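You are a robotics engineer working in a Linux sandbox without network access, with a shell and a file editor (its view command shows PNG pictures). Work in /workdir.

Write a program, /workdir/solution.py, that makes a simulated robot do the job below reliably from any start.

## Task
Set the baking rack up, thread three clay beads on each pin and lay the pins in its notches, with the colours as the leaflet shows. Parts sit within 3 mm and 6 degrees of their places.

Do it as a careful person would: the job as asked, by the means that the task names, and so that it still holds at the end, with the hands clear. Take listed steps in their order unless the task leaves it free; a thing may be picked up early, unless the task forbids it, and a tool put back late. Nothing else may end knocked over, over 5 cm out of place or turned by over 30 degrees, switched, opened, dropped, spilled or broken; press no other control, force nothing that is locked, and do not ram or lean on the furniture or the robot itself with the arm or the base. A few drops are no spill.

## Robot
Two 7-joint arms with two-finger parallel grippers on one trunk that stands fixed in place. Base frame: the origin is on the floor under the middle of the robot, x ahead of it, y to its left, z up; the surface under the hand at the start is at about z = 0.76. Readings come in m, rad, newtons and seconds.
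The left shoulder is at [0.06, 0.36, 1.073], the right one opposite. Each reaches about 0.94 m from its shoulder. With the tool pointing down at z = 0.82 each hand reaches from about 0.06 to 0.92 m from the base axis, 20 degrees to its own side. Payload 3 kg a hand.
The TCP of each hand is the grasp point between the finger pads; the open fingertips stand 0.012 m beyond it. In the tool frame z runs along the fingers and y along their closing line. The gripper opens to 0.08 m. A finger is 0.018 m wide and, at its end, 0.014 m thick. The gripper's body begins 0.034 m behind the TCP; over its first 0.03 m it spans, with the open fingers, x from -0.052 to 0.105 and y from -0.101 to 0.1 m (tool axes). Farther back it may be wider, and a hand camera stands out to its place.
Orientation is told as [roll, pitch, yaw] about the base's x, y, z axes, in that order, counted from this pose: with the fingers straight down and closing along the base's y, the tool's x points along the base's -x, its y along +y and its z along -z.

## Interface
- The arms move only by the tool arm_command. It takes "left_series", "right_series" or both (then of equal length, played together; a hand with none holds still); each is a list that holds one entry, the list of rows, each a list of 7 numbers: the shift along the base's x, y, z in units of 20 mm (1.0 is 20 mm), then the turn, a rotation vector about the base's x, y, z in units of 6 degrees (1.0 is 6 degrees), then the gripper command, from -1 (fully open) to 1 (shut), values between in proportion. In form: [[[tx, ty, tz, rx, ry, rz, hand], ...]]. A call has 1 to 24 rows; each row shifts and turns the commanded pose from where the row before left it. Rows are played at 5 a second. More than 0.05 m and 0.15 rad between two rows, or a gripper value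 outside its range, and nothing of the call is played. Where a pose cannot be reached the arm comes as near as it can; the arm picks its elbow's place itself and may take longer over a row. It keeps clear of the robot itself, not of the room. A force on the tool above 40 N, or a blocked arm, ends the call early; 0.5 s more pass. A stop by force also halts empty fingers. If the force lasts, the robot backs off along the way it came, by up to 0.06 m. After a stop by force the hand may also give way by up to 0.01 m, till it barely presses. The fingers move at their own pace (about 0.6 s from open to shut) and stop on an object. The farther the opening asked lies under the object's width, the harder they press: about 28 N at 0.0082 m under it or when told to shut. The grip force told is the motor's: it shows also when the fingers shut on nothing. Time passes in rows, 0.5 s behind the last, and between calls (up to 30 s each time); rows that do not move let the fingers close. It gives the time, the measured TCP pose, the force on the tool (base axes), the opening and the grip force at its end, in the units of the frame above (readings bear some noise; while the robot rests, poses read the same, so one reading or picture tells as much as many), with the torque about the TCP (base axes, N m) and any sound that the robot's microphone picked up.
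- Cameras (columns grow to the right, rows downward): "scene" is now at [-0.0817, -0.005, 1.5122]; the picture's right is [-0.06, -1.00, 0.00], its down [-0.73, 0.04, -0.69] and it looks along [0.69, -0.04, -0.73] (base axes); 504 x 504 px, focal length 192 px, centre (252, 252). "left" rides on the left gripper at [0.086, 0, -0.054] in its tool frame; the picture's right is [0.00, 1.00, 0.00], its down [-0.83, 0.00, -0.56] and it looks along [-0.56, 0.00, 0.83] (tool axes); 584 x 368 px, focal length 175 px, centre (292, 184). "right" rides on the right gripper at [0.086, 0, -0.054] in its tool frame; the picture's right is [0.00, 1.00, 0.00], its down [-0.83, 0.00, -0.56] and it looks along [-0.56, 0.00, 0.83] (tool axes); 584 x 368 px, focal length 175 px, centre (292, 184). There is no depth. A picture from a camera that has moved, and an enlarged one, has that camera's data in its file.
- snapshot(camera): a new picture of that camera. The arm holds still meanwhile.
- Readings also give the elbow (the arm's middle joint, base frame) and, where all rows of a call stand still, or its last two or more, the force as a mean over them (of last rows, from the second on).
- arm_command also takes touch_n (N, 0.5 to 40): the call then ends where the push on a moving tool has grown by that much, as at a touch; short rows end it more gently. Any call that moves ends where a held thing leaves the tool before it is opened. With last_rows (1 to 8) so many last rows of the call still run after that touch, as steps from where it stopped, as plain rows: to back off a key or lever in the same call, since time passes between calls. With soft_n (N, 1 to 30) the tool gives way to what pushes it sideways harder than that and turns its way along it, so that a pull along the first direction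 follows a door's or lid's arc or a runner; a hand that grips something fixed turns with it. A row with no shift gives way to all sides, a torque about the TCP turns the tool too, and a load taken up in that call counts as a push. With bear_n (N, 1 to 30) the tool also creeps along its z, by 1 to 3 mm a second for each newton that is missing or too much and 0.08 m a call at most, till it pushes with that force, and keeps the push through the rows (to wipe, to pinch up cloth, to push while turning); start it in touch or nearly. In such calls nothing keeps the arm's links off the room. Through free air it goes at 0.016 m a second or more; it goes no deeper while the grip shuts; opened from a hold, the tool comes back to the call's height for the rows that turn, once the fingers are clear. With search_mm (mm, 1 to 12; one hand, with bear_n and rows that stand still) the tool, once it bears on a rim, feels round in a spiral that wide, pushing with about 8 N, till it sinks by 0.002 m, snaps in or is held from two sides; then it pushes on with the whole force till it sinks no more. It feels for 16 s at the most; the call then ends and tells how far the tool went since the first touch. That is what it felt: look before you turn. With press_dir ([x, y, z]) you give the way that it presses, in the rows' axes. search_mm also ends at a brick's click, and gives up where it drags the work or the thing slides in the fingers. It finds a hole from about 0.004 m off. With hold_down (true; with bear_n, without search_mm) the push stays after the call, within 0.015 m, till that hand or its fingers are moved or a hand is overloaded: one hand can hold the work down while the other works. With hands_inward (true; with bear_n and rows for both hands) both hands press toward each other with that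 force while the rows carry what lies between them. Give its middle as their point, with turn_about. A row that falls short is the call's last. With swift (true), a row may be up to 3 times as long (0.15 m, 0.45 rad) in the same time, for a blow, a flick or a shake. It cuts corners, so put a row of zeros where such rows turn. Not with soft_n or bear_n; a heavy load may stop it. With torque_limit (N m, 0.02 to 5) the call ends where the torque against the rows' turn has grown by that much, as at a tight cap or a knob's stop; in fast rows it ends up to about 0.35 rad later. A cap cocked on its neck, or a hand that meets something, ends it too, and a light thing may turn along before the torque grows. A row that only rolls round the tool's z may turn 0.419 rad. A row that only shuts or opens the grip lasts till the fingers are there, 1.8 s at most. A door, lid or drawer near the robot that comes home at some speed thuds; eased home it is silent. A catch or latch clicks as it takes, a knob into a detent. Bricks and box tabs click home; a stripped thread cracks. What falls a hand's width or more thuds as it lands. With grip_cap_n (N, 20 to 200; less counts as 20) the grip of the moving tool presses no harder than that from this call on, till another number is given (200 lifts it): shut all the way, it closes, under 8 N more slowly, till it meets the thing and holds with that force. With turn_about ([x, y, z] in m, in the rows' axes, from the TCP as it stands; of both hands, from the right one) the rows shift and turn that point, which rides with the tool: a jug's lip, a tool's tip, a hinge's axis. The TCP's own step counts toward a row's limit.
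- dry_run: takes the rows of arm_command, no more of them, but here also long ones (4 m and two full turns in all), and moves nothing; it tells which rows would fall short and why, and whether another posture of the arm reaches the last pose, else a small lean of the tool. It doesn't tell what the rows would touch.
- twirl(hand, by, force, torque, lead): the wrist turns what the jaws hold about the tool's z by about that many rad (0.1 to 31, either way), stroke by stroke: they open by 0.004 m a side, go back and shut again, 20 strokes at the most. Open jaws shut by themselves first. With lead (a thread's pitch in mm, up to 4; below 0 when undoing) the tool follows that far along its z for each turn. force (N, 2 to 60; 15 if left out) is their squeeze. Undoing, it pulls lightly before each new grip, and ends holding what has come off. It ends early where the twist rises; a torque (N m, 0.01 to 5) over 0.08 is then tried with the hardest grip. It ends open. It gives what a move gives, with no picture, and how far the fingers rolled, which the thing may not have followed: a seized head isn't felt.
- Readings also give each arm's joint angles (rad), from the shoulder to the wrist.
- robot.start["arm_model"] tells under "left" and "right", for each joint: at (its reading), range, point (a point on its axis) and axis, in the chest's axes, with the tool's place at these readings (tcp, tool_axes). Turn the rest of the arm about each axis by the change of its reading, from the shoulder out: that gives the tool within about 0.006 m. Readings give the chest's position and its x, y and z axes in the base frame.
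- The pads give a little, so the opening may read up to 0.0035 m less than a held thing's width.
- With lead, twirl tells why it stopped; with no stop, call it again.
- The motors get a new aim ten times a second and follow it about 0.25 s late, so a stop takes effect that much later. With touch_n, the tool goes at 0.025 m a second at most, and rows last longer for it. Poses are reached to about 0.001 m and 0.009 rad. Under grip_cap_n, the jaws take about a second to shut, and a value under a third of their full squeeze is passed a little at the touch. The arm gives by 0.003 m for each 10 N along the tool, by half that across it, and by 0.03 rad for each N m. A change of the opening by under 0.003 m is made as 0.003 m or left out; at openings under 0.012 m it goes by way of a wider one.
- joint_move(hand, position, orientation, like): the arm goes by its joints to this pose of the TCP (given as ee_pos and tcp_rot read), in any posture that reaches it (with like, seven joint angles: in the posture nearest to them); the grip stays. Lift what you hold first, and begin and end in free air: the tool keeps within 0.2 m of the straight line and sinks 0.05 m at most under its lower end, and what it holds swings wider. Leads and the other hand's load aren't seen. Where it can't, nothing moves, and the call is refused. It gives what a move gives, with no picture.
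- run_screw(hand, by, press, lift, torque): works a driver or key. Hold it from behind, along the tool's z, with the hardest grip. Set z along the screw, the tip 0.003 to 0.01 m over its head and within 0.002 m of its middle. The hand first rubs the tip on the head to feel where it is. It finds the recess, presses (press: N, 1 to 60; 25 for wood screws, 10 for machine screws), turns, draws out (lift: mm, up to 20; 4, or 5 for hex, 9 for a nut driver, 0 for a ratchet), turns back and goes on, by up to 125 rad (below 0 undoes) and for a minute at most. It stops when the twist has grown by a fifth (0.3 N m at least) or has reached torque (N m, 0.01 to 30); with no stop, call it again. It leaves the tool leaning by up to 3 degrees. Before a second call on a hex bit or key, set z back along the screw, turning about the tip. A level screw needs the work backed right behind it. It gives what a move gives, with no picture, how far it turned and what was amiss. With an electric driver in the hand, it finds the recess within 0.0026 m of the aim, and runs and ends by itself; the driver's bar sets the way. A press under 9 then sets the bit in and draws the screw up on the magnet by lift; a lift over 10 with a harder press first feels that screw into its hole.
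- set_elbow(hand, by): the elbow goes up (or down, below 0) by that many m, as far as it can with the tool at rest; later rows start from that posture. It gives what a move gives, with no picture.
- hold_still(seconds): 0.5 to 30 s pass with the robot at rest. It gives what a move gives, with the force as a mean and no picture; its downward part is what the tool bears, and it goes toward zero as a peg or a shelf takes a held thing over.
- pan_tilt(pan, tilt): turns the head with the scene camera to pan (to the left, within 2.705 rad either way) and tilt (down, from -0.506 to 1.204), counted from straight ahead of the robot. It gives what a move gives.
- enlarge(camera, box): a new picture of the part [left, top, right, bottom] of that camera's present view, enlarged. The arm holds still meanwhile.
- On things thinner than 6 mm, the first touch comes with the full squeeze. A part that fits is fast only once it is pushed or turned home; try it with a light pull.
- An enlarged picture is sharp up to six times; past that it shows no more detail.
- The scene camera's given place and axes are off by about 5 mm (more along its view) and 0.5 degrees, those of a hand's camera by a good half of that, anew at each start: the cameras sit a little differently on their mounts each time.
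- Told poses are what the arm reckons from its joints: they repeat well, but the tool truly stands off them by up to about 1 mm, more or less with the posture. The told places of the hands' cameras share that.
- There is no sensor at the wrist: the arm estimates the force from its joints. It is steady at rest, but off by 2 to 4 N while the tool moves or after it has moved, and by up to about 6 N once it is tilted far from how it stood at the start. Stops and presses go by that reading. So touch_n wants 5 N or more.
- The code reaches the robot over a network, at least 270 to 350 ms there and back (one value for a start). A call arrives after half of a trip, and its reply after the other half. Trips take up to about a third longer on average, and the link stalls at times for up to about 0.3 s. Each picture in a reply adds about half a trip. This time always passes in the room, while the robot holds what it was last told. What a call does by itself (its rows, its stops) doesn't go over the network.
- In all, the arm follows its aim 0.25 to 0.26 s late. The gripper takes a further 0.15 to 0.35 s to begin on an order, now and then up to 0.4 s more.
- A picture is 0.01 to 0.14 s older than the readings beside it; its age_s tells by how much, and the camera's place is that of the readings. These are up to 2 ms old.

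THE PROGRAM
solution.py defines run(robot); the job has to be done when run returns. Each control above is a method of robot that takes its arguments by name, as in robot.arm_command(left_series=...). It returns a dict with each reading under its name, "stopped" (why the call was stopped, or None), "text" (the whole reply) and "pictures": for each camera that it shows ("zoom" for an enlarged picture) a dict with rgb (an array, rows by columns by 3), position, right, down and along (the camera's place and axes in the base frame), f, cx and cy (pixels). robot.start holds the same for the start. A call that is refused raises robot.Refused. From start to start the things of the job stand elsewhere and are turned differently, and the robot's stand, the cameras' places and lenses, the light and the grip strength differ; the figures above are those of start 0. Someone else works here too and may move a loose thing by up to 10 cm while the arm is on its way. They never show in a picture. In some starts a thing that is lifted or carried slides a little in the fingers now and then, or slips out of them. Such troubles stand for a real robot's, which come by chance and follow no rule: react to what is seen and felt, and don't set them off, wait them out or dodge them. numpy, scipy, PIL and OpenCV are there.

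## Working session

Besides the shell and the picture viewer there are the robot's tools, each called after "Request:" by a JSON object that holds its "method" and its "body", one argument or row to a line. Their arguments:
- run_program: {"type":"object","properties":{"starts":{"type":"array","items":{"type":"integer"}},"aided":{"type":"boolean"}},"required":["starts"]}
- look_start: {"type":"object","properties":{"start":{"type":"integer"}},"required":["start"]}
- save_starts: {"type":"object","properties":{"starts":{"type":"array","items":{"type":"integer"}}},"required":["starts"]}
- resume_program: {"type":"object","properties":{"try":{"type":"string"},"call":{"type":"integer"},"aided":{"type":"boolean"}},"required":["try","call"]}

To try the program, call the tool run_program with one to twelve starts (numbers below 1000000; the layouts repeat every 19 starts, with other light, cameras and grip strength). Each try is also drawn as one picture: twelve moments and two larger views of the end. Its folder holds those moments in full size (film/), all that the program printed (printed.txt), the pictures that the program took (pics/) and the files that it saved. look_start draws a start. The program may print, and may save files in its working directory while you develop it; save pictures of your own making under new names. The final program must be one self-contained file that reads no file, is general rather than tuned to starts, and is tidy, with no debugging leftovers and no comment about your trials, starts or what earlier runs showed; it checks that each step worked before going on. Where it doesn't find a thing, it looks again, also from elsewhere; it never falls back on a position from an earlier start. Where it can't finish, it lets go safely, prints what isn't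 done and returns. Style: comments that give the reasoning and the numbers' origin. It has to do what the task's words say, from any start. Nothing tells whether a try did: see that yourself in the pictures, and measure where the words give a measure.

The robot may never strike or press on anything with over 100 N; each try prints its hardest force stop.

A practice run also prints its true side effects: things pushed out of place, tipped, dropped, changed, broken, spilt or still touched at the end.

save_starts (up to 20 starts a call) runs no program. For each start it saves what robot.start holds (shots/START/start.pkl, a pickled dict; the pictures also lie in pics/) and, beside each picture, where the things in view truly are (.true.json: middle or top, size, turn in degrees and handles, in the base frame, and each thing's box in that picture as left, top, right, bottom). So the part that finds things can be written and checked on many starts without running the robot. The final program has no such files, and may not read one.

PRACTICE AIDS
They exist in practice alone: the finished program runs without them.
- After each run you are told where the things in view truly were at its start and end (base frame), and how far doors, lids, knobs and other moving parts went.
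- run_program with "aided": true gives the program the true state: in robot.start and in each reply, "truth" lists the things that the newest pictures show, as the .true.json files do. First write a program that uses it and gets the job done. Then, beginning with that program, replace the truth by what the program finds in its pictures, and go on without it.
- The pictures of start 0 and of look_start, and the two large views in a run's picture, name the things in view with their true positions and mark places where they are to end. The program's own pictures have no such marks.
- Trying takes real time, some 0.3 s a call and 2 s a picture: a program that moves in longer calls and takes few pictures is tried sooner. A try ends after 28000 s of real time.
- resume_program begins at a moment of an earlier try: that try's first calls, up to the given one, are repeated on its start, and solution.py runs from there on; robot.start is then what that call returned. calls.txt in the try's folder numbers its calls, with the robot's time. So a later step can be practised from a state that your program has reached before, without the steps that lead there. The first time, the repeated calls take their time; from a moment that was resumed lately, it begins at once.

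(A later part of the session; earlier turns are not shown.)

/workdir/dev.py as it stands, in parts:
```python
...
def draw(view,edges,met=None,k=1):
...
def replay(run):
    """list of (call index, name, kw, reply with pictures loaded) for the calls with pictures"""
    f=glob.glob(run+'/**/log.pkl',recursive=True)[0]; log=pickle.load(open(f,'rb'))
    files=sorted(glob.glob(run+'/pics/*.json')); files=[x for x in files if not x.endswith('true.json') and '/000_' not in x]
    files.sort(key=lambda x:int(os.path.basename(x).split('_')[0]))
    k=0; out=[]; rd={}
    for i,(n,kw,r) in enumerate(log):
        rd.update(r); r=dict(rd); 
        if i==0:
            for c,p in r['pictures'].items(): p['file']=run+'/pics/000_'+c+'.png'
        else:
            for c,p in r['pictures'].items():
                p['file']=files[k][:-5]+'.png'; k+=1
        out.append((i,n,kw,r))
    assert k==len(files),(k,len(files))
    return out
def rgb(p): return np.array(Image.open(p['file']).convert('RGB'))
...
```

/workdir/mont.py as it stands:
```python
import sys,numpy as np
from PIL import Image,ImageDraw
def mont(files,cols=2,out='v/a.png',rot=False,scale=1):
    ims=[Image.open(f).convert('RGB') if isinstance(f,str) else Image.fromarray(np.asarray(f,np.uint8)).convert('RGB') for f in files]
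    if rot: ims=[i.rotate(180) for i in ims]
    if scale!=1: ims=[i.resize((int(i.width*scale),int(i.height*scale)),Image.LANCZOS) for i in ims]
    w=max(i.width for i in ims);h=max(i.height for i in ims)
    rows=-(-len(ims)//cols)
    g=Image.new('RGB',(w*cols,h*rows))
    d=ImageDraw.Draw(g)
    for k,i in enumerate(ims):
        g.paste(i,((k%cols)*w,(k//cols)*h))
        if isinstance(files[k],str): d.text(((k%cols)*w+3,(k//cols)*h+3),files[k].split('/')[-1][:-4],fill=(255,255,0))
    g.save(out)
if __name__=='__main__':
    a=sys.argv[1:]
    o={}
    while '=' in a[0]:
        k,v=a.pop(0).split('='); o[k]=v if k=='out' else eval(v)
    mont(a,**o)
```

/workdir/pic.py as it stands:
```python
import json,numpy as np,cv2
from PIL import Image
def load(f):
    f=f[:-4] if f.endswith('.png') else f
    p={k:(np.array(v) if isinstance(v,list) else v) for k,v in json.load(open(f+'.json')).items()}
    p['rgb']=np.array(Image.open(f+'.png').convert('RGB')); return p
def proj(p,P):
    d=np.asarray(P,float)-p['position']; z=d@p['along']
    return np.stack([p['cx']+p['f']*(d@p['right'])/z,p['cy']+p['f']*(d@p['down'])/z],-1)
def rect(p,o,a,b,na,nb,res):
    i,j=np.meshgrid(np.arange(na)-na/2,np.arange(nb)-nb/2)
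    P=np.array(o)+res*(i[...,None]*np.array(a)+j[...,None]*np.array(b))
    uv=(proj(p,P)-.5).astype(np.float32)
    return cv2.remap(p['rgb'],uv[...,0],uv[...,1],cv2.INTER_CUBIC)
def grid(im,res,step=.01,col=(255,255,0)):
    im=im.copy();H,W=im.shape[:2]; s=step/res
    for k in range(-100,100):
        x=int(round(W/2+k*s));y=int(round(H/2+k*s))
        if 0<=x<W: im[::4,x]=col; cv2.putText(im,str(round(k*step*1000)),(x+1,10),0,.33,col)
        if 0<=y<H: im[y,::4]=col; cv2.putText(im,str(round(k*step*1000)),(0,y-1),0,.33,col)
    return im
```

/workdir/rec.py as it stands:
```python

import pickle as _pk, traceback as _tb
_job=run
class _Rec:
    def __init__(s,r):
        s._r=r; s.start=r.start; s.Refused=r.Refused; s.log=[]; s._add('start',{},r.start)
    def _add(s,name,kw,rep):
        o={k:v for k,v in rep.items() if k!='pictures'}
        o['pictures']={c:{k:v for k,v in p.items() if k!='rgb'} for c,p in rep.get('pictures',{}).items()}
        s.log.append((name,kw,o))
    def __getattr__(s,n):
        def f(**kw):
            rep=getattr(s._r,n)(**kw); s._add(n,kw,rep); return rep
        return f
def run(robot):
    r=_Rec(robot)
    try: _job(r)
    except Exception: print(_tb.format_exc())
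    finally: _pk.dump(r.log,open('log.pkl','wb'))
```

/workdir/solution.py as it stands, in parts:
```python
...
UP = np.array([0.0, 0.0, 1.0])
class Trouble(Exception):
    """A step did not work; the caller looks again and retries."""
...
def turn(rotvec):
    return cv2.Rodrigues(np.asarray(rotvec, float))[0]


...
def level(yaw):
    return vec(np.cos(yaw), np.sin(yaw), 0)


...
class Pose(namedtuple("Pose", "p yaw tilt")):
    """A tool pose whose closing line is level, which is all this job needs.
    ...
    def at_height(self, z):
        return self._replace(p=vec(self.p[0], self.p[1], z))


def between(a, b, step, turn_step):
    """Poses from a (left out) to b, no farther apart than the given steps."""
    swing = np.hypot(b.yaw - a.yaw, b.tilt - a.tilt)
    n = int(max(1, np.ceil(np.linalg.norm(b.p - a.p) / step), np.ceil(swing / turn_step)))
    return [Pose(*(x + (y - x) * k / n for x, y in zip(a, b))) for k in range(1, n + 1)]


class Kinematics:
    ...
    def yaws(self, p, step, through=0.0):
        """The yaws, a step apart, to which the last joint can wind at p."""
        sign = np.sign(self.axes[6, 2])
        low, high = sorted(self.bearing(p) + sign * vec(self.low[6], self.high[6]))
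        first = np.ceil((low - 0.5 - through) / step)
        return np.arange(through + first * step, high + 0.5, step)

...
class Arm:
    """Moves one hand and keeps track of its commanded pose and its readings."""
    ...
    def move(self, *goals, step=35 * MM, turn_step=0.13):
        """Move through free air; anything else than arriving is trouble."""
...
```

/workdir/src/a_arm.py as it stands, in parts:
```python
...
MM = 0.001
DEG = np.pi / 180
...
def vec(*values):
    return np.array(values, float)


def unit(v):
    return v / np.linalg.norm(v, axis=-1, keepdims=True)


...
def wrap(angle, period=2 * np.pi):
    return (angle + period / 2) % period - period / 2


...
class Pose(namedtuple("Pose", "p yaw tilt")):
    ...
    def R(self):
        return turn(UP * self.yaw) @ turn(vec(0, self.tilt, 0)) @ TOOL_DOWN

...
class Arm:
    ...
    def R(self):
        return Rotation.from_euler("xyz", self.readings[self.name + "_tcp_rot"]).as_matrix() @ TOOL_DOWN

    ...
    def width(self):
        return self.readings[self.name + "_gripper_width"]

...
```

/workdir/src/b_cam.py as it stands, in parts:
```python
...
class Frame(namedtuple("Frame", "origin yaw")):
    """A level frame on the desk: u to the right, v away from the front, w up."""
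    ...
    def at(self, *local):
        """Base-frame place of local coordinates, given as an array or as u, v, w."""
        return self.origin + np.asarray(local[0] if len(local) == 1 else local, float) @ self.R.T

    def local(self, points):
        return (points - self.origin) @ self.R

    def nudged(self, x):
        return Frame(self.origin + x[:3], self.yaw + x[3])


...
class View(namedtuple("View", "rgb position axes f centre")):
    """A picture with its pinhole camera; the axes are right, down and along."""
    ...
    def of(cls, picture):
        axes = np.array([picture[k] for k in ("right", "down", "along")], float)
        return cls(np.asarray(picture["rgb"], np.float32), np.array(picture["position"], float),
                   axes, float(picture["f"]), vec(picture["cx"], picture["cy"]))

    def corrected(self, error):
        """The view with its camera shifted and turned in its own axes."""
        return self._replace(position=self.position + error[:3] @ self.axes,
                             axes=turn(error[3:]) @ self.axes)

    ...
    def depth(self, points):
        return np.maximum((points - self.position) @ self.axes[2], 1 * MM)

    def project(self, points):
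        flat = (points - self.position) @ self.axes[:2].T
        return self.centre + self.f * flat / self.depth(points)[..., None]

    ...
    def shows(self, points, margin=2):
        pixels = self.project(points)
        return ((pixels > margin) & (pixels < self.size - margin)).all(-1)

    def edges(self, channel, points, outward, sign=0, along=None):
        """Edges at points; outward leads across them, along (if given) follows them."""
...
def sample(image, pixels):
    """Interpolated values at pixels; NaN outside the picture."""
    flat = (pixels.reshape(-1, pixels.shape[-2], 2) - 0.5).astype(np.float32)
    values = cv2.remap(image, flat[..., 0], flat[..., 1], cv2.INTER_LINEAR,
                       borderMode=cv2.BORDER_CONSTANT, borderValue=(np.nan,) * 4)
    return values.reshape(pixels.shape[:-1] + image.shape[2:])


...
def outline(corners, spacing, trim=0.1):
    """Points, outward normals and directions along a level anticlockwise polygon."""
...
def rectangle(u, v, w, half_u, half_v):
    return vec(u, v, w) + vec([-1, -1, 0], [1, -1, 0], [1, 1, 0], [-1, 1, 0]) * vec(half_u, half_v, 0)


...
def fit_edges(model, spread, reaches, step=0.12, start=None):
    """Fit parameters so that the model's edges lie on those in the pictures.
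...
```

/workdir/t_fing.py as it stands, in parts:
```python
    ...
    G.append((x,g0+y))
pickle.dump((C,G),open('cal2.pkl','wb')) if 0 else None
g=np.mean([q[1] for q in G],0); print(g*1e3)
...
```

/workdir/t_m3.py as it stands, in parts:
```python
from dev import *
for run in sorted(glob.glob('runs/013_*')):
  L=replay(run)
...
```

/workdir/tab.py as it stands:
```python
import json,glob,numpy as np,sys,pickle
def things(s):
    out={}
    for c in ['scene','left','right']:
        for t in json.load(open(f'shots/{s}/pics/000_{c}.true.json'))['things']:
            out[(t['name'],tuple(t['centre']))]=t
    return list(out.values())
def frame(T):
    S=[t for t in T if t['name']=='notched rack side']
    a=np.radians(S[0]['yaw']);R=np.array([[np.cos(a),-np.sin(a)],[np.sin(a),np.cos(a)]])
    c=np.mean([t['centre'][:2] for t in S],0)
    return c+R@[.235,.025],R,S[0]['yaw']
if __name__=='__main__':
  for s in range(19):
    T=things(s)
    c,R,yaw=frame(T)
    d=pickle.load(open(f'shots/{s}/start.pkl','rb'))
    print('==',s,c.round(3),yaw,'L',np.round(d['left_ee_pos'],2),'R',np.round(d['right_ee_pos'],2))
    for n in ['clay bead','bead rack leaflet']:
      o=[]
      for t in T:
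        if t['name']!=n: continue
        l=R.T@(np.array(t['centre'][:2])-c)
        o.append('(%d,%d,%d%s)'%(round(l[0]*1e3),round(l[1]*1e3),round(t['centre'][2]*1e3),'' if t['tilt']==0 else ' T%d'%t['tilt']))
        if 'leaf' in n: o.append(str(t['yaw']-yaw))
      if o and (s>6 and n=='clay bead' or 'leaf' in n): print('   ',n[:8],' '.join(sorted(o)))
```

View /workdir/v/a.png

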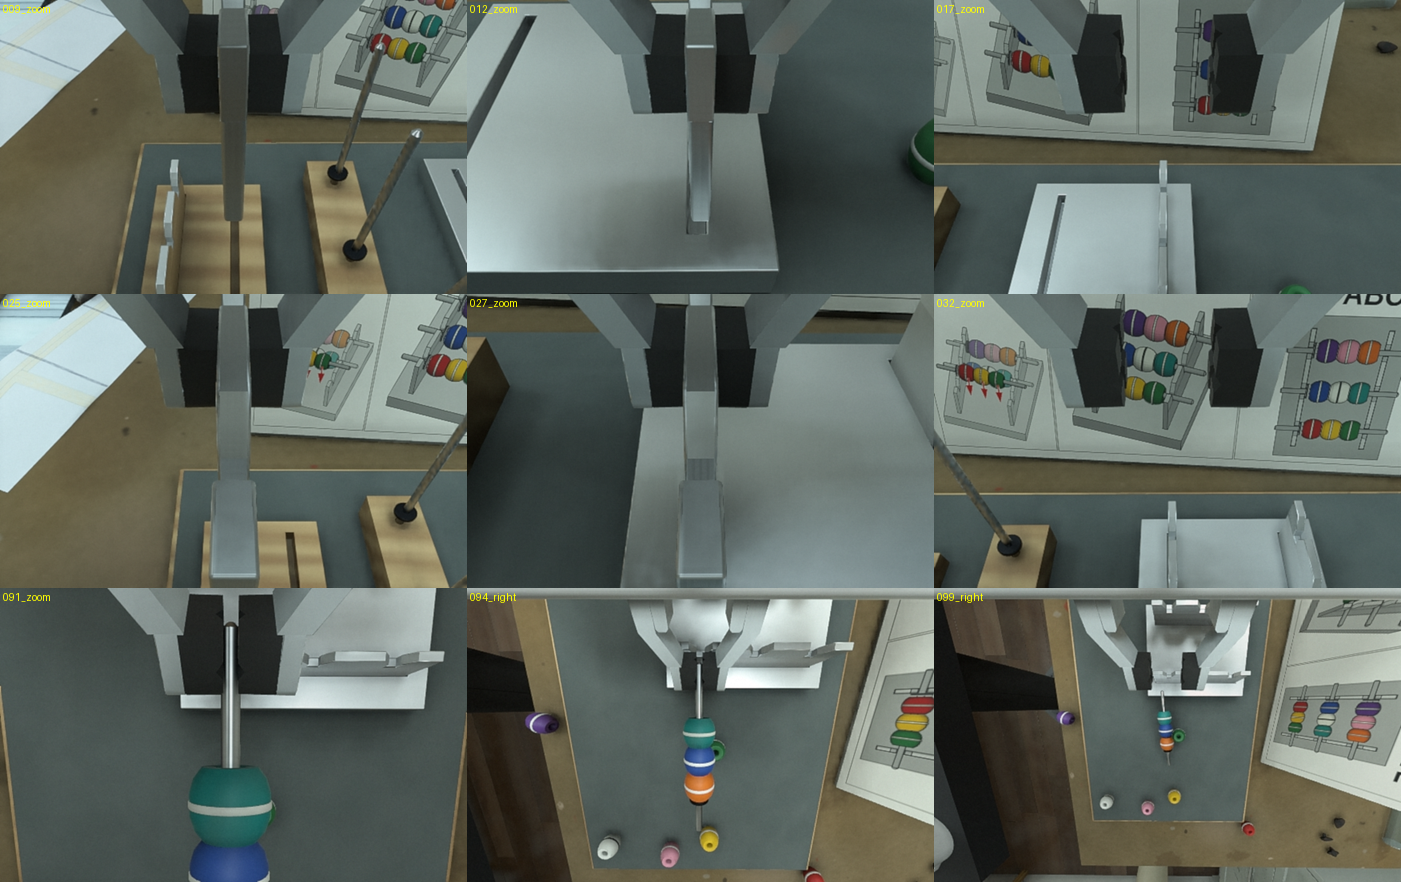

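```bash
cd /workdir && cat > t_fing2.py <<'E'
from dev import *
MOUNT=vec(.086,0,-.054); a=np.radians(34.0); AX=np.array([[0,1,0],[-np.cos(a),0,-np.sin(a)],[-np.sin(a),0,np.cos(a)]])
O=outline(rectangle(0,0,0,.06,.072),.012)
S=np.concatenate([outline(rectangle(s*.0385,0,0,.00325,.0609),.012,.2) for s in(-1,1)],1)
A=np.concatenate([O,S],1); sg=np.r_[-np.ones(O.shape[1]),np.ones(S.shape[1])]
out=[]
for run in sorted(glob.glob('runs/013_*')):
  L=replay(run)
  for h in('left','right'):
    Z=[r for i,n,kw,r in L if n=='enlarge' and kw['camera']==h][:13]
    vs=[View.of(dict(r['pictures']['zoom'],rgb=rgb(r['pictures']['zoom']))) for r in Z]
    ch=[v.brightness for v in vs]
    def model(x):
        fr=Frame(vec(.66,.01,.783),-np.pi/2).nudged(x[6:10])
        return [v.corrected(x[:6])._replace(f=v.f*(1+x[10])).edges(c,fr.at(A[0]),A[1]@fr.R.T,sg,A[2]@fr.R.T) for v,c in zip(vs[:10],ch)]
    for fs in(.01,1e-6):
        x,met=fit_edges(model,[.004]*3+[.01]*3+[.002]*3+[.01,fs],[.008,.005,.003,.002,.001,.001,.001])
        per=[fit_edges(lambda y:[model(x+np.r_[np.zeros(6),y,0])[i]],[.002]*3+[.01],[.002,.001])[0] for i in range(10)]
        print(run[-7:],h[0],'cam',(x[:3]*1e3).round(2),np.degrees(x[3:6]).round(2),'base',(x[6:9]*1e3).round(2),'f',x[10].round(4),'sd',(np.std(per,0)*1e3).round(2)[:3],np.concatenate(met).mean().round(2))
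    out.append((x[:6],[v._replace(position=MOUNT,axes=AX) for v in vs[10:]],[r[h+'_gripper_width'] for r in Z[10:]]))
pickle.dump([(x,[tuple(v) for v in vs],w) for x,vs,w in out],open('cal2.pkl','wb'))
mont([o[1][1].rgb for o in out[:4]],rot=True)
E
python3 t_fing2.py
```

```text
start15 l cam [-2.82 -0.13  1.94] [0.07 0.1  0.21] base [ 0.02 -0.34  0.42] f 0.0006 sd [0.07 0.16 0.24] 0.95
start15 l cam [-2.81 -0.12  2.02] [0.07 0.1  0.21] base [ 0.02 -0.34  0.45] f 0.0 sd [0.06 0.17 0.23] 0.96
start15 r cam [-1.63 -0.56  3.74] [ 0.07 -0.38  0.32] base [-0.82  0.85  0.49] f 0.0005 sd [0.09 0.09 0.15] 0.97
start15 r cam [-1.62 -0.54  3.82] [ 0.06 -0.38  0.33] base [-0.82  0.85  0.51] f 0.0 sd [0.09 0.1  0.15] 0.97
start20 l cam [-0.29  0.74  2.24] [-0.26  0.26 -0.04] base [0.28 0.42 0.44] f -0.0006 sd [0.09 0.17 0.11] 0.98
start20 l cam [-0.3   0.76  2.16] [-0.27  0.26 -0.04] base [0.28 0.42 0.43] f -0.0 sd [0.09 0.17 0.11] 0.98
start20 r cam [-0.33  2.3   4.42] [-0.03 -0.38  0.08] base [ 0.09 -2.31 -0.9 ] f -0.0023 sd [0.1  0.21 0.24] 0.96
start20 r cam [-0.25  2.3   4.09] [-0.04 -0.35  0.04] base [ 0.09 -2.3  -0.99] f -0.0 sd [0.1  0.21 0.25] 0.96
_start6 l cam [-0.3   1.92 -5.23] [-0.42 -0.41  0.45] base [-0.58  0.06  1.62] f -0.0051 sd [0.12 0.16 0.25] 0.93
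_start6 l cam [-0.27  2.05 -6.04] [-0.46 -0.39  0.4 ] base [-0.58  0.05  1.43] f -0.0 sd [0.11 0.16 0.28] 0.94
_start6 r cam [-4.07 -2.4  -2.22] [-0.18 -0.08  0.  ] base [ 0.71  0.71 -1.32] f -0.0039 sd [0.16 0.12 0.29] 0.96
_start6 r cam [-4.03 -2.34 -2.88] [-0.2  -0.07 -0.02] base [ 0.7   0.72 -1.39] f -0.0 sd [0.16 0.11 0.3 ] 0.96
```

View /workdir/v/a.png

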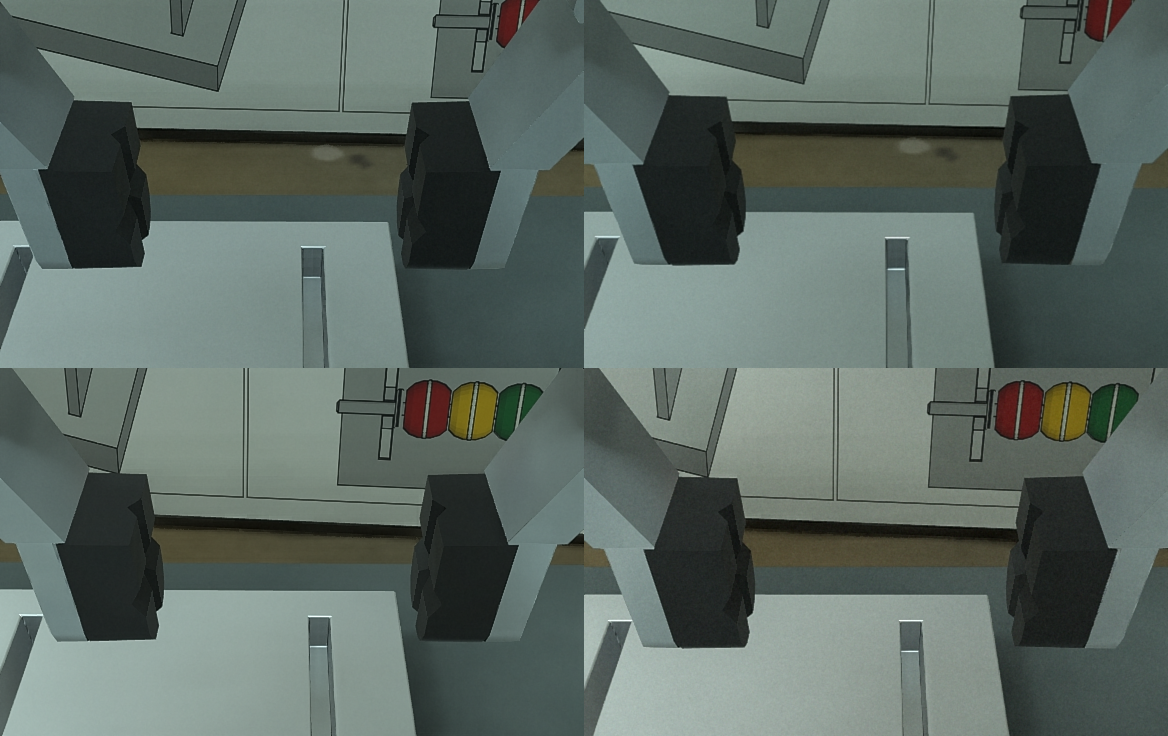

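```bash
cd /workdir && cat > t_fing3.py <<'E'
from dev import *
D=[(x,[View(*v) for v in vs],w) for x,vs,w in pickle.load(open('cal2.pkl','rb'))]
def pads(v,ch,w,g):
    xn,xf,zt,zb,ta,tb,tc,td=g
    P=[];O=[];T=[]
    k=np.linspace(.12,.88,12)[:,None]
    for s in(-1,1):
        Y=lambda t:s*(w/2+t)
        for a,b,o in (((xn,Y(ta),zt),(xn,Y(tb),zb),(0,s,0)),((xn,Y(tc),zt),(xf,Y(td),zt),(0,s,0)),((xn,Y(tb),zb),(xn,Y(.002),zb),(0,0,1)),((xf,Y(td),zt),(xf,Y(.002),zt),(-1,0,0))):
            a,b=vec(*a),vec(*b); P.append(a+k*(b-a)); O.append(np.tile(o,(12,1))); T.append(np.tile(unit(b-a),(12,1)))
    return v.edges(ch,np.concatenate(P),np.concatenate(O),1,np.concatenate(T))
g0=vec(.0095,-.008,-.0068,.0085,.0086,.0086,.0076,.0076)
W=(.08,.04,0)
CH=[[np.log(v.brightness+.05) for v in vs] for x,vs,w in D]
G=[]
for (x,vs,w),ch in zip(D,CH):
    y,met=fit_edges(lambda y:[pads(v.corrected(x),c,o,g0+y) for v,c,o in zip(vs,ch,W)],[.003]*8,[.003,.002,.001,.001,.0005,.0005],step=.3)
    print(w,((g0+y)*1e3).round(2),np.concatenate(met).mean().round(2)); G.append(g0+y)
g=np.mean(G,0); print(g*1e3)
ims=[]
for (x,vs,w),ch in zip(D,CH):
  for sel in ([0,1,2],[0,1],[0]):
    z,m=fit_edges(lambda z:[pads(vs[i].corrected(z),ch[i],W[i],g) for i in sel],[.003]*3+[.005]*3,[.006,.004,.002,.001,.0005,.0005],step=.3)
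    # error of a point seen near the TCP, in mm across the ray, and of depth
    e=[]
    for P in (vec(0,0,0),vec(0,0,.045)):
        v=vs[0].corrected(x); u=vs[0].corrected(z); c=(P-v.position)@v.axes.T; e.append((u.position+c@u.axes-P)*1e3)
    print('   ',sel,((z-x)[:3]*1e3).round(2),np.degrees((z-x)[3:]).round(2),'tcp',e[0].round(2),'45',e[1].round(2),np.concatenate(m).mean().round(2))
  ims.append([draw(vs[i],[pads(vs[i].corrected(x),ch[i],W[i],g)]) for i in(0,1)])
mont(ims[0]+ims[4],rot=True)
E
python3 t_fing3.py
```

```text
[0.0799, 0.04, 0.0] [10.98 -5.16 -7.28  7.84  8.03  8.05  6.71  6.64] 0.79
[0.0799, 0.04, 0.0] [10.92 -5.75 -6.41  8.55  8.22  8.24  6.95  6.95] 0.69
[0.0799, 0.04, 0.0] [11.23 -5.23 -6.83  8.12  8.17  8.08  6.76  6.75] 0.81
[0.0799, 0.04, 0.0] [10.61 -5.81 -6.98  8.08  8.43  8.44  7.12  7.09] 0.75
[0.0801, 0.04, 0.0] [11.09 -5.83 -7.39  7.13  7.96  7.96  6.73  6.89] 0.63
[0.0801, 0.04, 0.0] [10.83 -5.04 -7.19  8.18  8.17  8.16  6.72  6.58] 0.8
[10.94471927 -5.46999592 -7.01493196  7.98312116  8.16167782  8.15495746  6.8313391   6.81763547]
    [0, 1, 2] [-0.26 -0.05  0.01] [-0.04 -0.14 -0.06] tcp [ 0.08 -0.08  0.09] 45 [0.11 0.04 0.09] 0.83
    [0, 1] [-0.18 -0.23  0.09] [ 0.07 -0.1  -0.07] tcp [ 0.08 -0.07  0.09] 45 [0.02 0.03 0.09] 0.75
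    [0] [-0.52  0.16 -0.04] [-0.19 -0.27 -0.05] tcp [ 0.07 -0.12  0.15] 45 [0.22 0.07 0.15] 1.0
    [0, 1, 2] [ 0.33  0.28 -0.83] [-0.13  0.17 -0.32] tcp [ 0.33 -0.17 -0.66] 45 [ 0.43 -0.14 -0.66] 0.8
    [0, 1] [ 0.47  0.01 -0.71] [ 0.05  0.24 -0.34] tcp [ 0.33 -0.14 -0.67] 45 [ 0.29 -0.15 -0.67] 0.73
    [0] [-0.04  0.07 -0.79] [-0.04  0.01 -0.29] tcp [ 0.41 -0.27 -0.64] 45 [ 0.44 -0.15 -0.64] 0.98
    [0, 1, 2] [-0.1   0.06 -0.14] [ 0.09 -0.07  0.11] tcp [-0.06  0.09 -0.28] 45 [-0.13  0.08 -0.28] 0.83
    [0, 1] [-0.35 -0.16 -0.04] [ 0.23 -0.18  0.16] tcp [-0.06  0.04 -0.28] 45 [-0.24  0.09 -0.28] 0.74
    [0] [-0.24 -0.26 -0.01] [ 0.29 -0.13  0.14] tcp [-0.04  0.06 -0.29] 45 [-0.27  0.08 -0.29] 1.0
    [0, 1, 2] [ 0.59 -0.23 -0.11] [ 0.02  0.18 -0.01] tcp [0.23 0.31 0.01] 45 [0.22 0.2  0.01] 0.83
    [0, 1] [ 0.61 -0.42 -0.02] [ 0.14  0.18 -0.01] tcp [0.23 0.31 0.01] 45 [0.11 0.2  0.01] 0.74
    [0] [ 0.6  -0.47 -0.01] [ 0.18  0.18 -0.01] tcp [0.24 0.31 0.01] 45 [0.1  0.2  0.01] 1.0
    [0, 1, 2] [ 1.09 -1.79  0.23] [ 0.65  0.47 -0.53] tcp [ 0.68 -0.08  0.18] 45 [ 0.16 -0.15  0.18] 0.8
    [0, 1] [ 0.43 -2.01  0.28] [ 0.77  0.19 -0.41] tcp [ 0.71 -0.18  0.18] 45 [ 0.11 -0.12  0.18] 0.75
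    [0] [ 0.68 -1.88  0.26] [ 0.71  0.31 -0.42] tcp [ 0.68 -0.13  0.17] 45 [ 0.12 -0.15  0.17] 1.0
    [0, 1, 2] [ 0.16  0.04 -0.12] [-0.01  0.12  0.06] tcp [ 0.04 -0.   -0.09] 45 [ 0.05 -0.11 -0.09] 0.8
    [0, 1] [ 0.25 -0.12 -0.05] [0.08 0.16 0.04] tcp [ 0.05  0.   -0.1 ] 45 [-0.02 -0.12 -0.1 ] 0.75
    [0] [ 0.01 -0.39  0.04] [0.24 0.07 0.09] tcp [ 0.08 -0.04 -0.11] 45 [-0.11 -0.13 -0.11] 1.0
```

View /workdir/v/a.png

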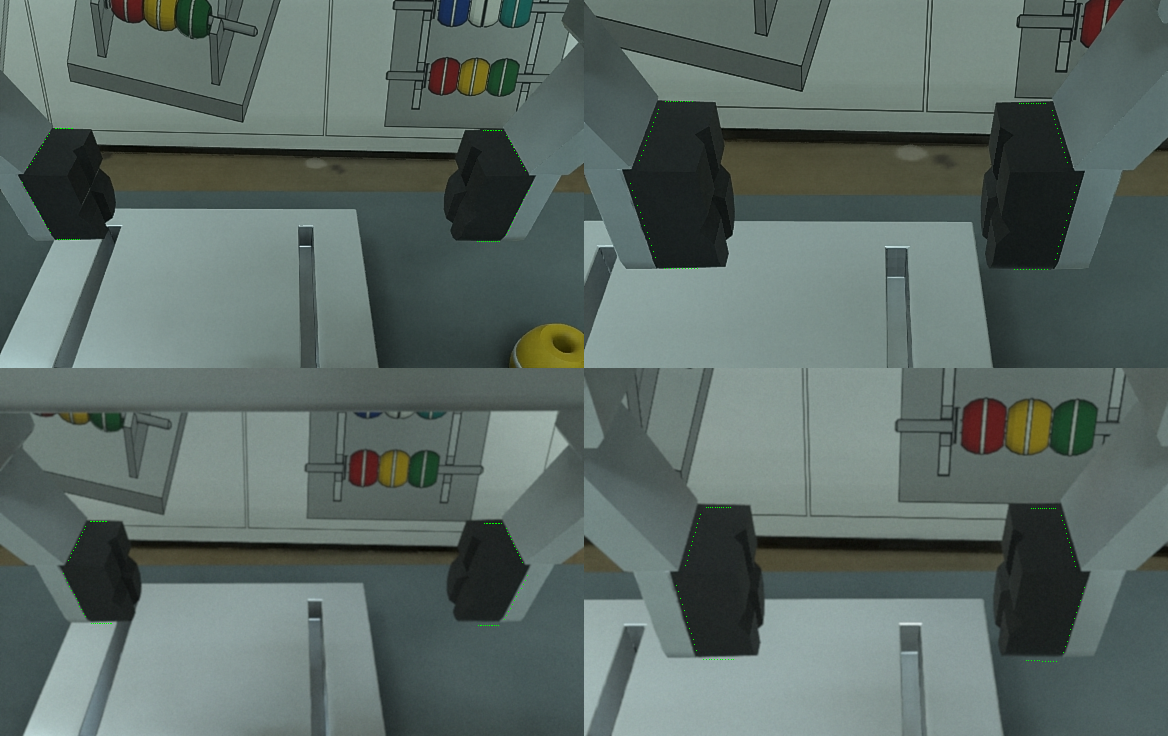

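```bash
cd /workdir && cat > src/d_kit.py <<'E'


# ---------------------------------------------------------------------------
# The kit
# ---------------------------------------------------------------------------

# Sizes as measured on the kit and on the leaflet's view from above.  Places are
# in the board's frame, whose origin is the middle of the base's top face.
TOLERANCE = 3 * MM
DESK_HEIGHT = 0.76
DESK, MAT = -23 * MM, -14 * MM
# Boxes: middle u and v, top w, half sizes in u and v.
BOARD = vec(0, -40, -14, 300, 150) * MM
BASE = vec(0, 0, 0, 60, 72) * MM
PIN_BLOCK = vec(-140, -25, 8, 15, 80) * MM
SIDE_HOLDER = vec(-235, -25, 2, 35, 75) * MM

SLOTS = 38.5 * MM, -38.5 * MM
SLOT_HALF = vec(3.25, 60.9) * MM
SLOT_DEPTH = 10 * MM
SIDE_HALF = vec(2.5, 60, 24) * MM
SIDE_HOMES = vec([-215, -25, 14], [-255, -25, 14]) * MM
NOTCHES = vec(42, 0, -42) * MM      # far, middle, near: the leaflet's order
NOTCH_HEIGHT = 26.5 * MM            # of the axis of a pin that lies in a notch

PIN_LENGTH, PIN_RADIUS = 125 * MM, 2.5 * MM
PIN_FEET = vec([-140, 40, -10], [-140, -25, -10], [-140, -90, -10]) * MM
COLLAR_TOP, COLLAR_RADIUS = 29.5 * MM, 7.5 * MM     # counted from the pin's foot

BEAD_RADIUS, BEAD_LENGTH = 11 * MM, 20 * MM
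BEAD_PLACES = vec(-21, 0, 21) * MM  # along u, as the leaflet draws them
E
cat > t_board.py <<'E'
from dev import *
from tab import things,frame
def flatten(view, origin, a, b, shape):
    j,i=np.mgrid[:shape[0],:shape[1]]
    return sample(view.rgb, view.project(origin+i[...,None]*a+j[...,None]*b))
def find(view,margin):
    cell=5*MM; corner=vec(-.1,-.9,DESK_HEIGHT+15*MM)
    im=flatten(view,corner,vec(cell,0,0),vec(0,cell,0),(400,290))
    im=np.log(im+10); im=np.where(np.isnan(im),np.nanmean(im,(0,1)),im)
    M=np.array([[1,1,1],[4,0,-4]],np.float32).T/3
    im=im@M
    n=76; j,i=np.mgrid[-n:n+1,-n:n+1]*cell; P=np.stack([i,j,0*i],-1)
    best=[]
    for yaw in np.arange(-180,180,3)*DEG:
        L=Frame(vec(0,0,0),yaw).local(P)+vec(0,BOARD[1],0)
        ins=lambda b,m=0:(np.abs(L[...,:2]-b[:2])<b[3:]+m).all(-1)
        T=np.zeros(P.shape[:2]+(2,),np.float32)
        T[:]=(0,1); T[ins(BOARD)]=(0,0); T[ins(BASE)]=(.7,0); T[ins(PIN_BLOCK)|ins(SIDE_HOLDER)]=(.4,.8)
        m=ins(BOARD,margin).astype(np.float32)
        T=(T-(T*m[...,None]).sum((0,1))/m.sum())*m[...,None]; T/=np.linalg.norm(T)
        F=lambda x,k:cv2.filter2D(x,-1,k)
        num=sum(F(im[...,c],T[...,c]) for c in(0,1))
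        var=F((im**2).sum(2),m)-(F(im,m)**2).sum(2)/m.sum()
        s=num/np.sqrt(np.maximum(var,0)+m.sum()*.01)
        y,x=np.unravel_index(s.argmax(),s.shape)
        best.append((s.max(),yaw,Frame(corner+vec(x,y,0)*cell,yaw).at(0,-BOARD[1],0)))
    return sorted(best,key=lambda b:-b[0])
for s in list(range(23))+[24,30,32,38]:
    c,R,yaw=frame(things(s)); d=pickle.load(open(f'shots/{s}/start.pkl','rb')); v=View.of(d['pictures']['scene'])
    o=[]
    t=time.time()
    for margin in(0,.02):
        B=find(v,margin); b=B[0]
        wrong=[x[0] for x in B if abs(wrap(x[1]-yaw*DEG))>.3 or np.linalg.norm(x[2][:2]-c)>.05][0]
        o.append('%.2f/%.2f %s %d'%(b[0],wrong,((b[2][:2]-c)*1e3).round(),round(wrap(b[1]-yaw*DEG)/DEG)))
    print(s,*o,sep=' | ')
print(time.time()-t)
E
python3 t_board.py
```

```text
0 | 0.64/0.44 [18.  2.] 0 | 0.65/0.38 [13.  2.] 0
1 | 0.64/0.44 [10. -5.] 0 | 0.68/0.38 [ 5. -5.] 0
2 | 0.64/0.41 [ -5. -10.] 0 | 0.64/0.34 [-15. -10.] 0
3 | 0.66/0.45 [22.  7.] 0 | 0.63/0.35 [12.  7.] 0
4 | 0.64/0.43 [-2. -7.] 0 | 0.66/0.38 [-7. -2.] 0
5 | 0.65/0.42 [ -5. -10.] 0 | 0.60/0.35 [ -5. -10.] 0
6 | 0.68/0.44 [10. 15.] 0 | 0.69/0.37 [ 0. 15.] 0
7 | 0.61/0.47 [21. 11.] -3 | 0.60/0.36 [12. 13.] 0
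8 | 0.60/0.48 [27.  7.] 0 | 0.58/0.36 [17.  7.] 0
9 | 0.67/0.42 [15.  0.] 0 | 0.68/0.37 [10.  0.] 0
10 | 0.64/0.41 [  0. -10.] 0 | 0.67/0.37 [-10. -10.] 0
11 | 0.57/0.41 [-12.  18.] 0 | 0.62/0.37 [-12.  18.] 0
12 | 0.64/0.43 [13. -3.] 0 | 0.65/0.40 [ 8. -3.] 0
13 | 0.60/0.48 [-3. -3.] 0 | 0.63/0.37 [-8. -3.] 0
14 | 0.59/0.46 [-8.  2.] 0 | 0.61/0.34 [-13.   7.] 0
15 | 0.67/0.45 [15. -5.] 0 | 0.70/0.41 [10. -5.] 0
16 | 0.58/0.44 [-3.  2.] 0 | 0.63/0.36 [-3.  2.] 0
17 | 0.65/0.46 [12. -8.] 0 | 0.67/0.39 [ 7. -8.] 0
18 | 0.59/0.38 [28.  8.] 0 | 0.62/0.35 [23.  8.] 0
19 | 0.62/0.45 [13. -3.] 0 | 0.64/0.37 [ 8. -3.] 0
20 | 0.64/0.40 [5. 5.] 0 | 0.68/0.38 [0. 5.] 0
21 | 0.62/0.41 [ 0. -5.] 0 | 0.58/0.36 [-5. -5.] 0
22 | 0.64/0.46 [2. 7.] 0 | 0.66/0.38 [-3. 12.] 0
24 | 0.54/0.40 [10.  5.] 0 | 0.51/0.29 [5. 5.] 0
30 | 0.60/0.46 [-2. -7.] 0 | 0.65/0.38 [-7. -2.] 0
32 | 0.60/0.45 [7. 2.] 0 | 0.63/0.36 [2. 7.] 0
38 | 0.64/0.44 [-2. -3.] 0 | 0.68/0.40 [-2.  2.] 0
6.7611260414123535
```

```bash
cd /workdir && git mv 2>/dev/null; mv src/c_plan.py /tmp/c_plan_old.py; mv src/d_kit.py src/c_kit.py
cat > src/d_plan.py <<'E'


# ---------------------------------------------------------------------------
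# Clearance and routes
# ---------------------------------------------------------------------------

# The hand as boxes in the tool frame (x, y and z ranges in mm), measured in
# pictures that one hand's camera took of the other hand.
HAND_BOXES = MM * np.array([
    [[-19, 19], [-103, 103], [-160, -34]],    # body, with the cable and grip above it
    [[-32, 32], [-32, 32], [-113, -88]],      # flange
    [[-53, -19], [-22, 22], [-85, -45]],      # box opposite the camera
    [[19, 75], [-8, 8], [-100, -70]],         # camera stalk
    [[72, 107], [-14, 14], [-86, -50]],       # camera
    [[-45, 45], [-32, 32], [-260, -113]],     # wrist, as a cross of two boxes
    [[-32, 32], [-45, 45], [-260, -113]],
    [[-75, 75], [-75, 75], [-280, -150]],     # wrist joints, wherever they stand
])
FINGER_BOXES = MM * np.array([
    [[-9, 9], [0, 15], [-8, 12]],             # tip, with y counted from the pad
    [[-10.5, 10.5], [4, 26], [-34, -8]],      # shank
])
CORNERS = np.array(list(itertools.product((0, 1), repeat=3)))
AMPLE_GAP = 12 * MM     # several times the error of any place that was measured
LEAST_EASE = 0.08       # rad left to each joint's end, since the robot picks its own elbow


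def finger_boxes(opening):
    finger = FINGER_BOXES + vec(0, opening / 2, 0)[:, None]
    mirrored = finger.copy()
    mirrored[:, 1] = -finger[:, 1, ::-1]
    return np.concatenate([finger, mirrored])


def box_corners(boxes):
    return boxes[:, np.arange(3), CORNERS].reshape(-1, 3)


def balls(points, radius):
    points = np.reshape(points, (-1, 3))
    return np.c_[points, np.full(len(points), radius)]


def sheet(centre, half_a, half_b, spacing):
    """A grid of points over a rectangle given by its middle and half edges."""
    a, b = (np.linspace(-1, 1, 2 + int(2 * np.linalg.norm(h) / spacing)) for h in (half_a, half_b))
    return centre + a[:, None, None] * half_a + b[None, :, None] * half_b


def box_top(frame, box):
    points = sheet(box[:3], vec(box[3], 0, 0), vec(0, box[4], 0), 10 * MM)
    return balls(frame.at(points), 0)


def within(box, local, margin=0.0):
    return (np.abs(local[..., :2] - box[:2]) < box[3:] + margin).all(-1)


class Room:
    """What the hands have to keep clear of: named clouds of balls, and the desk."""

    def __init__(self, board):
        self.board = board
        self.things = {}

    def floor(self, points):
        on_board = within(BOARD, self.board.local(points), 3 * MM)
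        return self.board.origin[2] + np.where(on_board, MAT, DESK)

    def gap(self, poses, opening, without=(), load=None):
        """Least gap between the hand (with its load, as boxes) and the things at any pose."""
        things = np.concatenate([b for name, b in self.things.items() if name not in without])
        fingers = finger_boxes(opening)
        boxes = np.concatenate([HAND_BOXES, fingers] + ([] if load is None else [load]))
        middles, halves = boxes.mean(2), np.diff(boxes)[..., 0] / 2
        least = 0.1
        for pose in poses:
            R = pose.R
            body, tips = (pose.p + box_corners(b) @ R.T for b in (HAND_BOXES, fingers))
            least = min(least, body[:, 2].min() - self.board.origin[2] - MAT)
            # The fingertips are meant to come close to the floor; they only must not touch it.
            if (tips[:, 2] - self.floor(tips)).min() < 0.8 * MM:
                return -1.0
            local = (things[:, :3] - pose.p) @ R
            near = (np.abs(local[:, :2]).max(1) < 0.15) & (local[:, 2] < 0.15)
            if near.any():
                outside = np.abs(local[near, None] - middles) - halves
                distance = np.linalg.norm(np.maximum(outside, 0), axis=2) + np.minimum(outside.max(2), 0)
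                least = min(least, (distance - things[near, 3:]).min())
        return float(least)

    def rate(self, arm, pose, opening, without=(), load=None, least=1.5 * MM):
        """How good it is to come straight down to a pose: up to 2, or None if it cannot be done."""
        if self.gap([pose], opening, without, load) < least:
            return None
        top = pose.at_height(max(pose.p[2], self.board.origin[2] + PIN_LENGTH + 30 * MM))
        ease = arm.kinematics.ease(pose)
        if ease < LEAST_EASE:
            return None
        gap = self.gap([pose] + between(pose, top, 12 * MM, 1), opening, without, load)
        ease = min(ease, arm.kinematics.ease(top))
        if gap < least or ease < LEAST_EASE:
            return None
        return min(gap / AMPLE_GAP, 1) + min(ease / 0.4, 1)

    def route(self, arm, goal, load=None):
        """Waypoints up, across and down to a goal, as low and direct as is safe."""
        start, kinematics = arm.pose, arm.kinematics
        opening = max(arm.opening, arm.width)
        # A tilted tool cannot swing round at full stretch, nor close to the
        # shoulder: the detour turns it at a comfortable distance.
        bearings = [kinematics.bearing(pose.p) for pose in (start, goal)]
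        middle = kinematics.shoulder + 0.5 * level(np.mean(bearings))
        detour = [Pose(middle, pose.yaw + np.mean(bearings) - bearing, pose.tilt)
                  for pose, bearing in zip((start, goal), bearings)]
        for rise in (0, 0.155, 0.2, 0.26, 0.34):
            for vias in ([], detour) if rise else ([],):
                z = self.board.origin[2] + rise
                way = [pose.at_height(max(pose.p[2], z)) for pose in [start, goal]]
                way[1:1] = [via.at_height(max(z, (start.p[2] + goal.p[2]) / 2)) for via in vias]
                poses = way[:1] + [p for a, b in zip(way, way[1:]) for p in between(a, b, 25 * MM, 0.2)]
                if (self.gap(poses, opening, load=load) >= AMPLE_GAP
                        and all(kinematics.ease(pose) > 0.03 for pose in poses[1::2])):
                    return way + [goal]
        raise Trouble(f"the {arm.name} hand has no clear route")
E
cat > src/e_eye.py <<'E'


# ---------------------------------------------------------------------------
# Hand cameras
# ---------------------------------------------------------------------------

CAMERA_MOUNT = vec(86, 0, -54) * MM
CAMERA_AXES = unit(vec([0, 1, 0], [-0.83, 0, -0.56], [-0.56, 0, 0.83]))
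# The middle of the part of the view that the fingers leave free, in tool axes.
CLEAR_SIGHT = turn(vec(0, -18 * DEG, 0)) @ UP
# Edges of a black finger pad as the camera sees them: start, end and outward
# direction, with y counted from the pad's face.  Measured with cameras that
# were calibrated from ten views of the rack's base.
PAD_EDGES = np.array([
    [[10.9, 8.15, -7], [10.9, 8.15, 8], [0, 1, 0]],
    [[10.9, 6.8, -7], [-5.5, 6.8, -7], [0, 1, 0]],
    [[10.9, 8.15, 8], [10.9, 2, 8], [0, 0, 1]],
    [[-5.5, 6.8, -7], [-5.5, 2, -7], [-1, 0, 0]],
]) * MM


class Eye:
    """A hand's camera, placed by the hand's own readings."""

    def __init__(self, arm):
        self.arm = arm
        self.full = View.of(arm.robot.start["pictures"][arm.name])
        self.error = np.zeros(6)

    def placed(self, view):
        R = self.arm.R
        return view._replace(position=self.arm.p + R @ CAMERA_MOUNT, axes=CAMERA_AXES @ R.T).corrected(self.error)

    def look(self, points, radius=0.0):
        """An enlarged picture of the points and what lies within radius of them."""
        wide = self.placed(self.full)
        points = np.reshape(points, (-1, 3))
        reach = (1.3 * radius * wide.f / wide.depth(points))[:, None]
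        pixels = np.clip(wide.project(points), 0, wide.size)
        low, high = (pixels - reach).min(0), (pixels + reach).max(0)
        # Enlarging more than six times shows nothing more.
        half = wide.size / 2 * np.clip(((high - low) / wide.size).max(), 1 / 6, 0.99)
        middle = np.clip((low + high) / 2, half, wide.size - half)
        box = np.r_[middle - half, middle + half].astype(int).tolist()
        reply = self.arm.robot.enlarge(camera=self.arm.name, box=box)
        return self.placed(View.of(reply["pictures"]["zoom"]))

    def calibrate(self):
        """Find how the camera really sits from its open fingers.  Returns whether that worked.

        The mount is off by some millimetres.  The fingers are what has to meet
        the parts, so they make the best reference.
        """
        self.error = np.zeros(6)
        edges = PAD_EDGES.copy()
        edges[:, :2, 1] += self.arm.width / 2
        a, b, outward = np.concatenate([edges, edges * vec(1, -1, 1)]).transpose(1, 0, 2) @ self.arm.R.T
        shares = np.linspace(0.12, 0.88, 12)[:, None, None]
        points = (self.arm.p + a + shares * (b - a)).reshape(-1, 3)
        outward, along = (np.tile(unit(d), (len(shares), 1)) for d in (outward, b - a))
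        view = self.look(points, 10 * MM)
        channel = np.log(view.brightness + 0.05)
        error, (met,) = fit_edges(lambda x: [view.corrected(x).edges(channel, points, outward, 1, along)],
                                  [3 * MM] * 3 + [0.3 * DEG] * 3, vec(8, 6, 4, 2, 1, 0.5, 0.5) * MM, step=0.3)
        if met.mean() > 0.8:
            self.error = error
        return met.mean() > 0.8
E
cat >> src/b_cam.py <<'E'


def flatten(view, corner, column, row, shape):
    """The picture as it falls on a plane, sampled in steps of column and row from a corner."""
    j, i = np.mgrid[:shape[0], :shape[1]]
    return sample(view.rgb, view.project(corner + i[..., None] * column + j[..., None] * row))
E
cat > src/f_see.py <<'E'


# ---------------------------------------------------------------------------
# Finding the parts
# ---------------------------------------------------------------------------

def find_board(view):
    """Where the board lies, to about 3 cm, or None.

    The desk as seen from above is matched against a plan of the board, in
    brightness and in warmth of colour: a dark mat, a bright base, wooden holders.
    """
    cell, corner = 7 * MM, vec(-0.2, -1.1, DESK_HEIGHT - DESK)
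    image = np.log(flatten(view, corner + UP * MAT, vec(cell, 0, 0), vec(0, cell, 0), (315, 220)) + 10)
    if np.isnan(image).all():
        return None
    image = np.where(np.isnan(image), np.nanmean(image, (0, 1)), image) @ np.float32([[1, 4], [1, 0], [1, -4]]) / 3
    rows, columns = np.mgrid[-55:56, -55:56] * cell
    best, found = 0.45, None    # other things in a room reach about 0.4
    for yaw in np.arange(-180, 180, 4) * DEG:
        local = Frame(np.zeros(3), yaw).local(np.dstack([columns, rows, 0 * rows])) + vec(0, BOARD[1], 0)
        plan = np.tile(np.float32([0, 1]), rows.shape + (1,))
        plan[within(BOARD, local)] = 0, 0
        plan[within(BASE, local)] = 0.7, 0
        plan[within(PIN_BLOCK, local) | within(SIDE_HOLDER, local)] = 0.4, 0.8
        inside = within(BOARD, local, 20 * MM)
        plan = (plan - plan[inside].mean(0)) * inside[..., None]
        match = sum(cv2.filter2D(image[..., k], -1, plan[..., k]) for k in range(2)) / np.linalg.norm(plan)
        sums, squares = (cv2.filter2D(image ** k, -1, np.float32(inside)) for k in (1, 2))
        match /= np.sqrt(np.maximum((squares - sums ** 2 / inside.sum()).sum(2), 0) + 0.01 * inside.sum())
        if match.max() > best:
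            row, column = np.unravel_index(match.argmax(), match.shape)
            middle = Frame(corner + vec(column, row, 0) * cell, yaw)
            best, found = match.max(), Frame(middle.at(0, -BOARD[1], 0), yaw)
    return found


def fit_base(view, guess, doubt):
    """The frame of the rack's base, at most doubt (m) from the guess, or None."""
    rim = outline(rectangle(*BASE), 5 * MM)
    slots = np.concatenate([outline(rectangle(u, 0, 0, *SLOT_HALF), 6 * MM, 0.15) for u in SLOTS], 1)
    channel = np.log(view.brightness + 0.1)

    def edges(x, *shapes):
        frame = guess.nudged(x)
        return [view.edges(channel, frame.at(points), outward @ frame.R.T, sign, along @ frame.R.T)
                for (points, outward, along), sign in shapes]

    # The slots look alike and would catch a rough guess wrongly, so the rim goes first.
    spread = [doubt, doubt, doubt / 3, doubt * 3]
    x, _ = fit_edges(lambda x: edges(x, (rim, -1)), spread, doubt * vec(1, 1, 0.6, 0.3) + 1 * MM, step=0.4)
    x, met = fit_edges(lambda x: edges(x, (rim, -1), (slots, 0)), spread, vec(3, 2, 1, 1) * MM, 0.15, x)
    shown = view.shows(guess.nudged(x).at(rim[0]))
    return guess.nudged(x) if met[0].sum() > 0.55 * max(shown.sum(), 40) else None
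E
cat > x_survey.py <<'E'

def run(robot):
    rd=dict(robot.start)
    arms=[Arm(robot,n,rd) for n in('left','right')]
    eyes={a.name:Eye(a) for a in arms}
    print([eyes[a.name].calibrate() for a in arms],[(eyes[a.name].error[:3]*1e3).round(1) for a in arms])
    board=find_board(View.of(rd['pictures']['scene']))
    room=Room(board)
    def furnish(b):
        room.board=b
        room.things=dict(base=box_top(b,BASE),block=box_top(b,PIN_BLOCK),holder=box_top(b,SIDE_HOLDER),
          pins=balls(b.at(PIN_FEET[:,None]+np.linspace(0,PIN_LENGTH,26)[:,None]*UP),PIN_RADIUS),
          leaflet=balls(b.at(sheet(vec(-.015,.2,.11),vec(.27,0,0),vec(0,.068,.133),.025)),.01))
    furnish(board)
    active=[None]
    def park(a):
        s=1 if a.name=='left' else -1
        p=a.kinematics.shoulder+.33*level(s*40*DEG); p[2]=1.15
        a.move(*room.route(a,Pose(p,s*40*DEG,0)),step=.045)
    def view_from(target,dist,tilts,yaws=None):
        C=[]
        for a in arms:
            for k,tilt in enumerate(tilts):
                for yaw in a.kinematics.yaws(target,30*DEG,room.board.yaw):
                    if yaws is not None and abs(wrap(yaw-yaws))>.1: continue
                    R=Pose(target,yaw,tilt).R
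                    pose=Pose(target-R@(CAMERA_MOUNT+dist*CLEAR_SIGHT),yaw,tilt)
                    r=room.rate(a,pose,.08,least=.03)
                    if r is not None: C.append((r-.3*k-.05*abs(yaw-a.pose.yaw)+.4*(a is active[0]),a,pose))
        _,a,pose=max(C,key=lambda c:c[0])
        if a is not active[0]: park(arms[a is arms[0]]); active[0]=a
        a.move(*room.route(a,pose),step=.045)
        return a
    a=view_from(board.origin,.26,vec(18,0,-20)*DEG)
    v=eyes[a.name].look(board.at(rectangle(*BASE)),.04)
    b=fit_base(v,board,.03); print(a.name,board.origin.round(4),b and (b.origin.round(4),round(b.yaw/DEG,2)))
    furnish(b)
    c=b.at(.135,.18,.04)
    a=view_from(c,.26,vec(-35,-20,-50)*DEG,b.yaw+np.pi/2)
    eyes[a.name].look(b.at(vec([0,.15,-.02],[.27,.15,-.02],[0,.215,.11],[.27,.215,.11])))
    for u,v in((-.2,.055),(-.2,-.165),(.045,-.165),(.045,.055),(.29,.055),(.29,-.165)):
        a=view_from(b.at(u,v,MAT),.3,vec(18,0,-20)*DEG)
        eyes[a.name].look(b.at(rectangle(u,v,MAT,.135,.125)))
        print(a.name[0],round(a.pose.tilt/DEG),end=' ')
E
cat > mk.sh <<'E'
#!/bin/sh
cat src/[a-f]_*.py "$@" rec.py > solution.py
E
chmod +x mk.sh; ./mk.sh x_survey.py
```

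```text
(no output)
```

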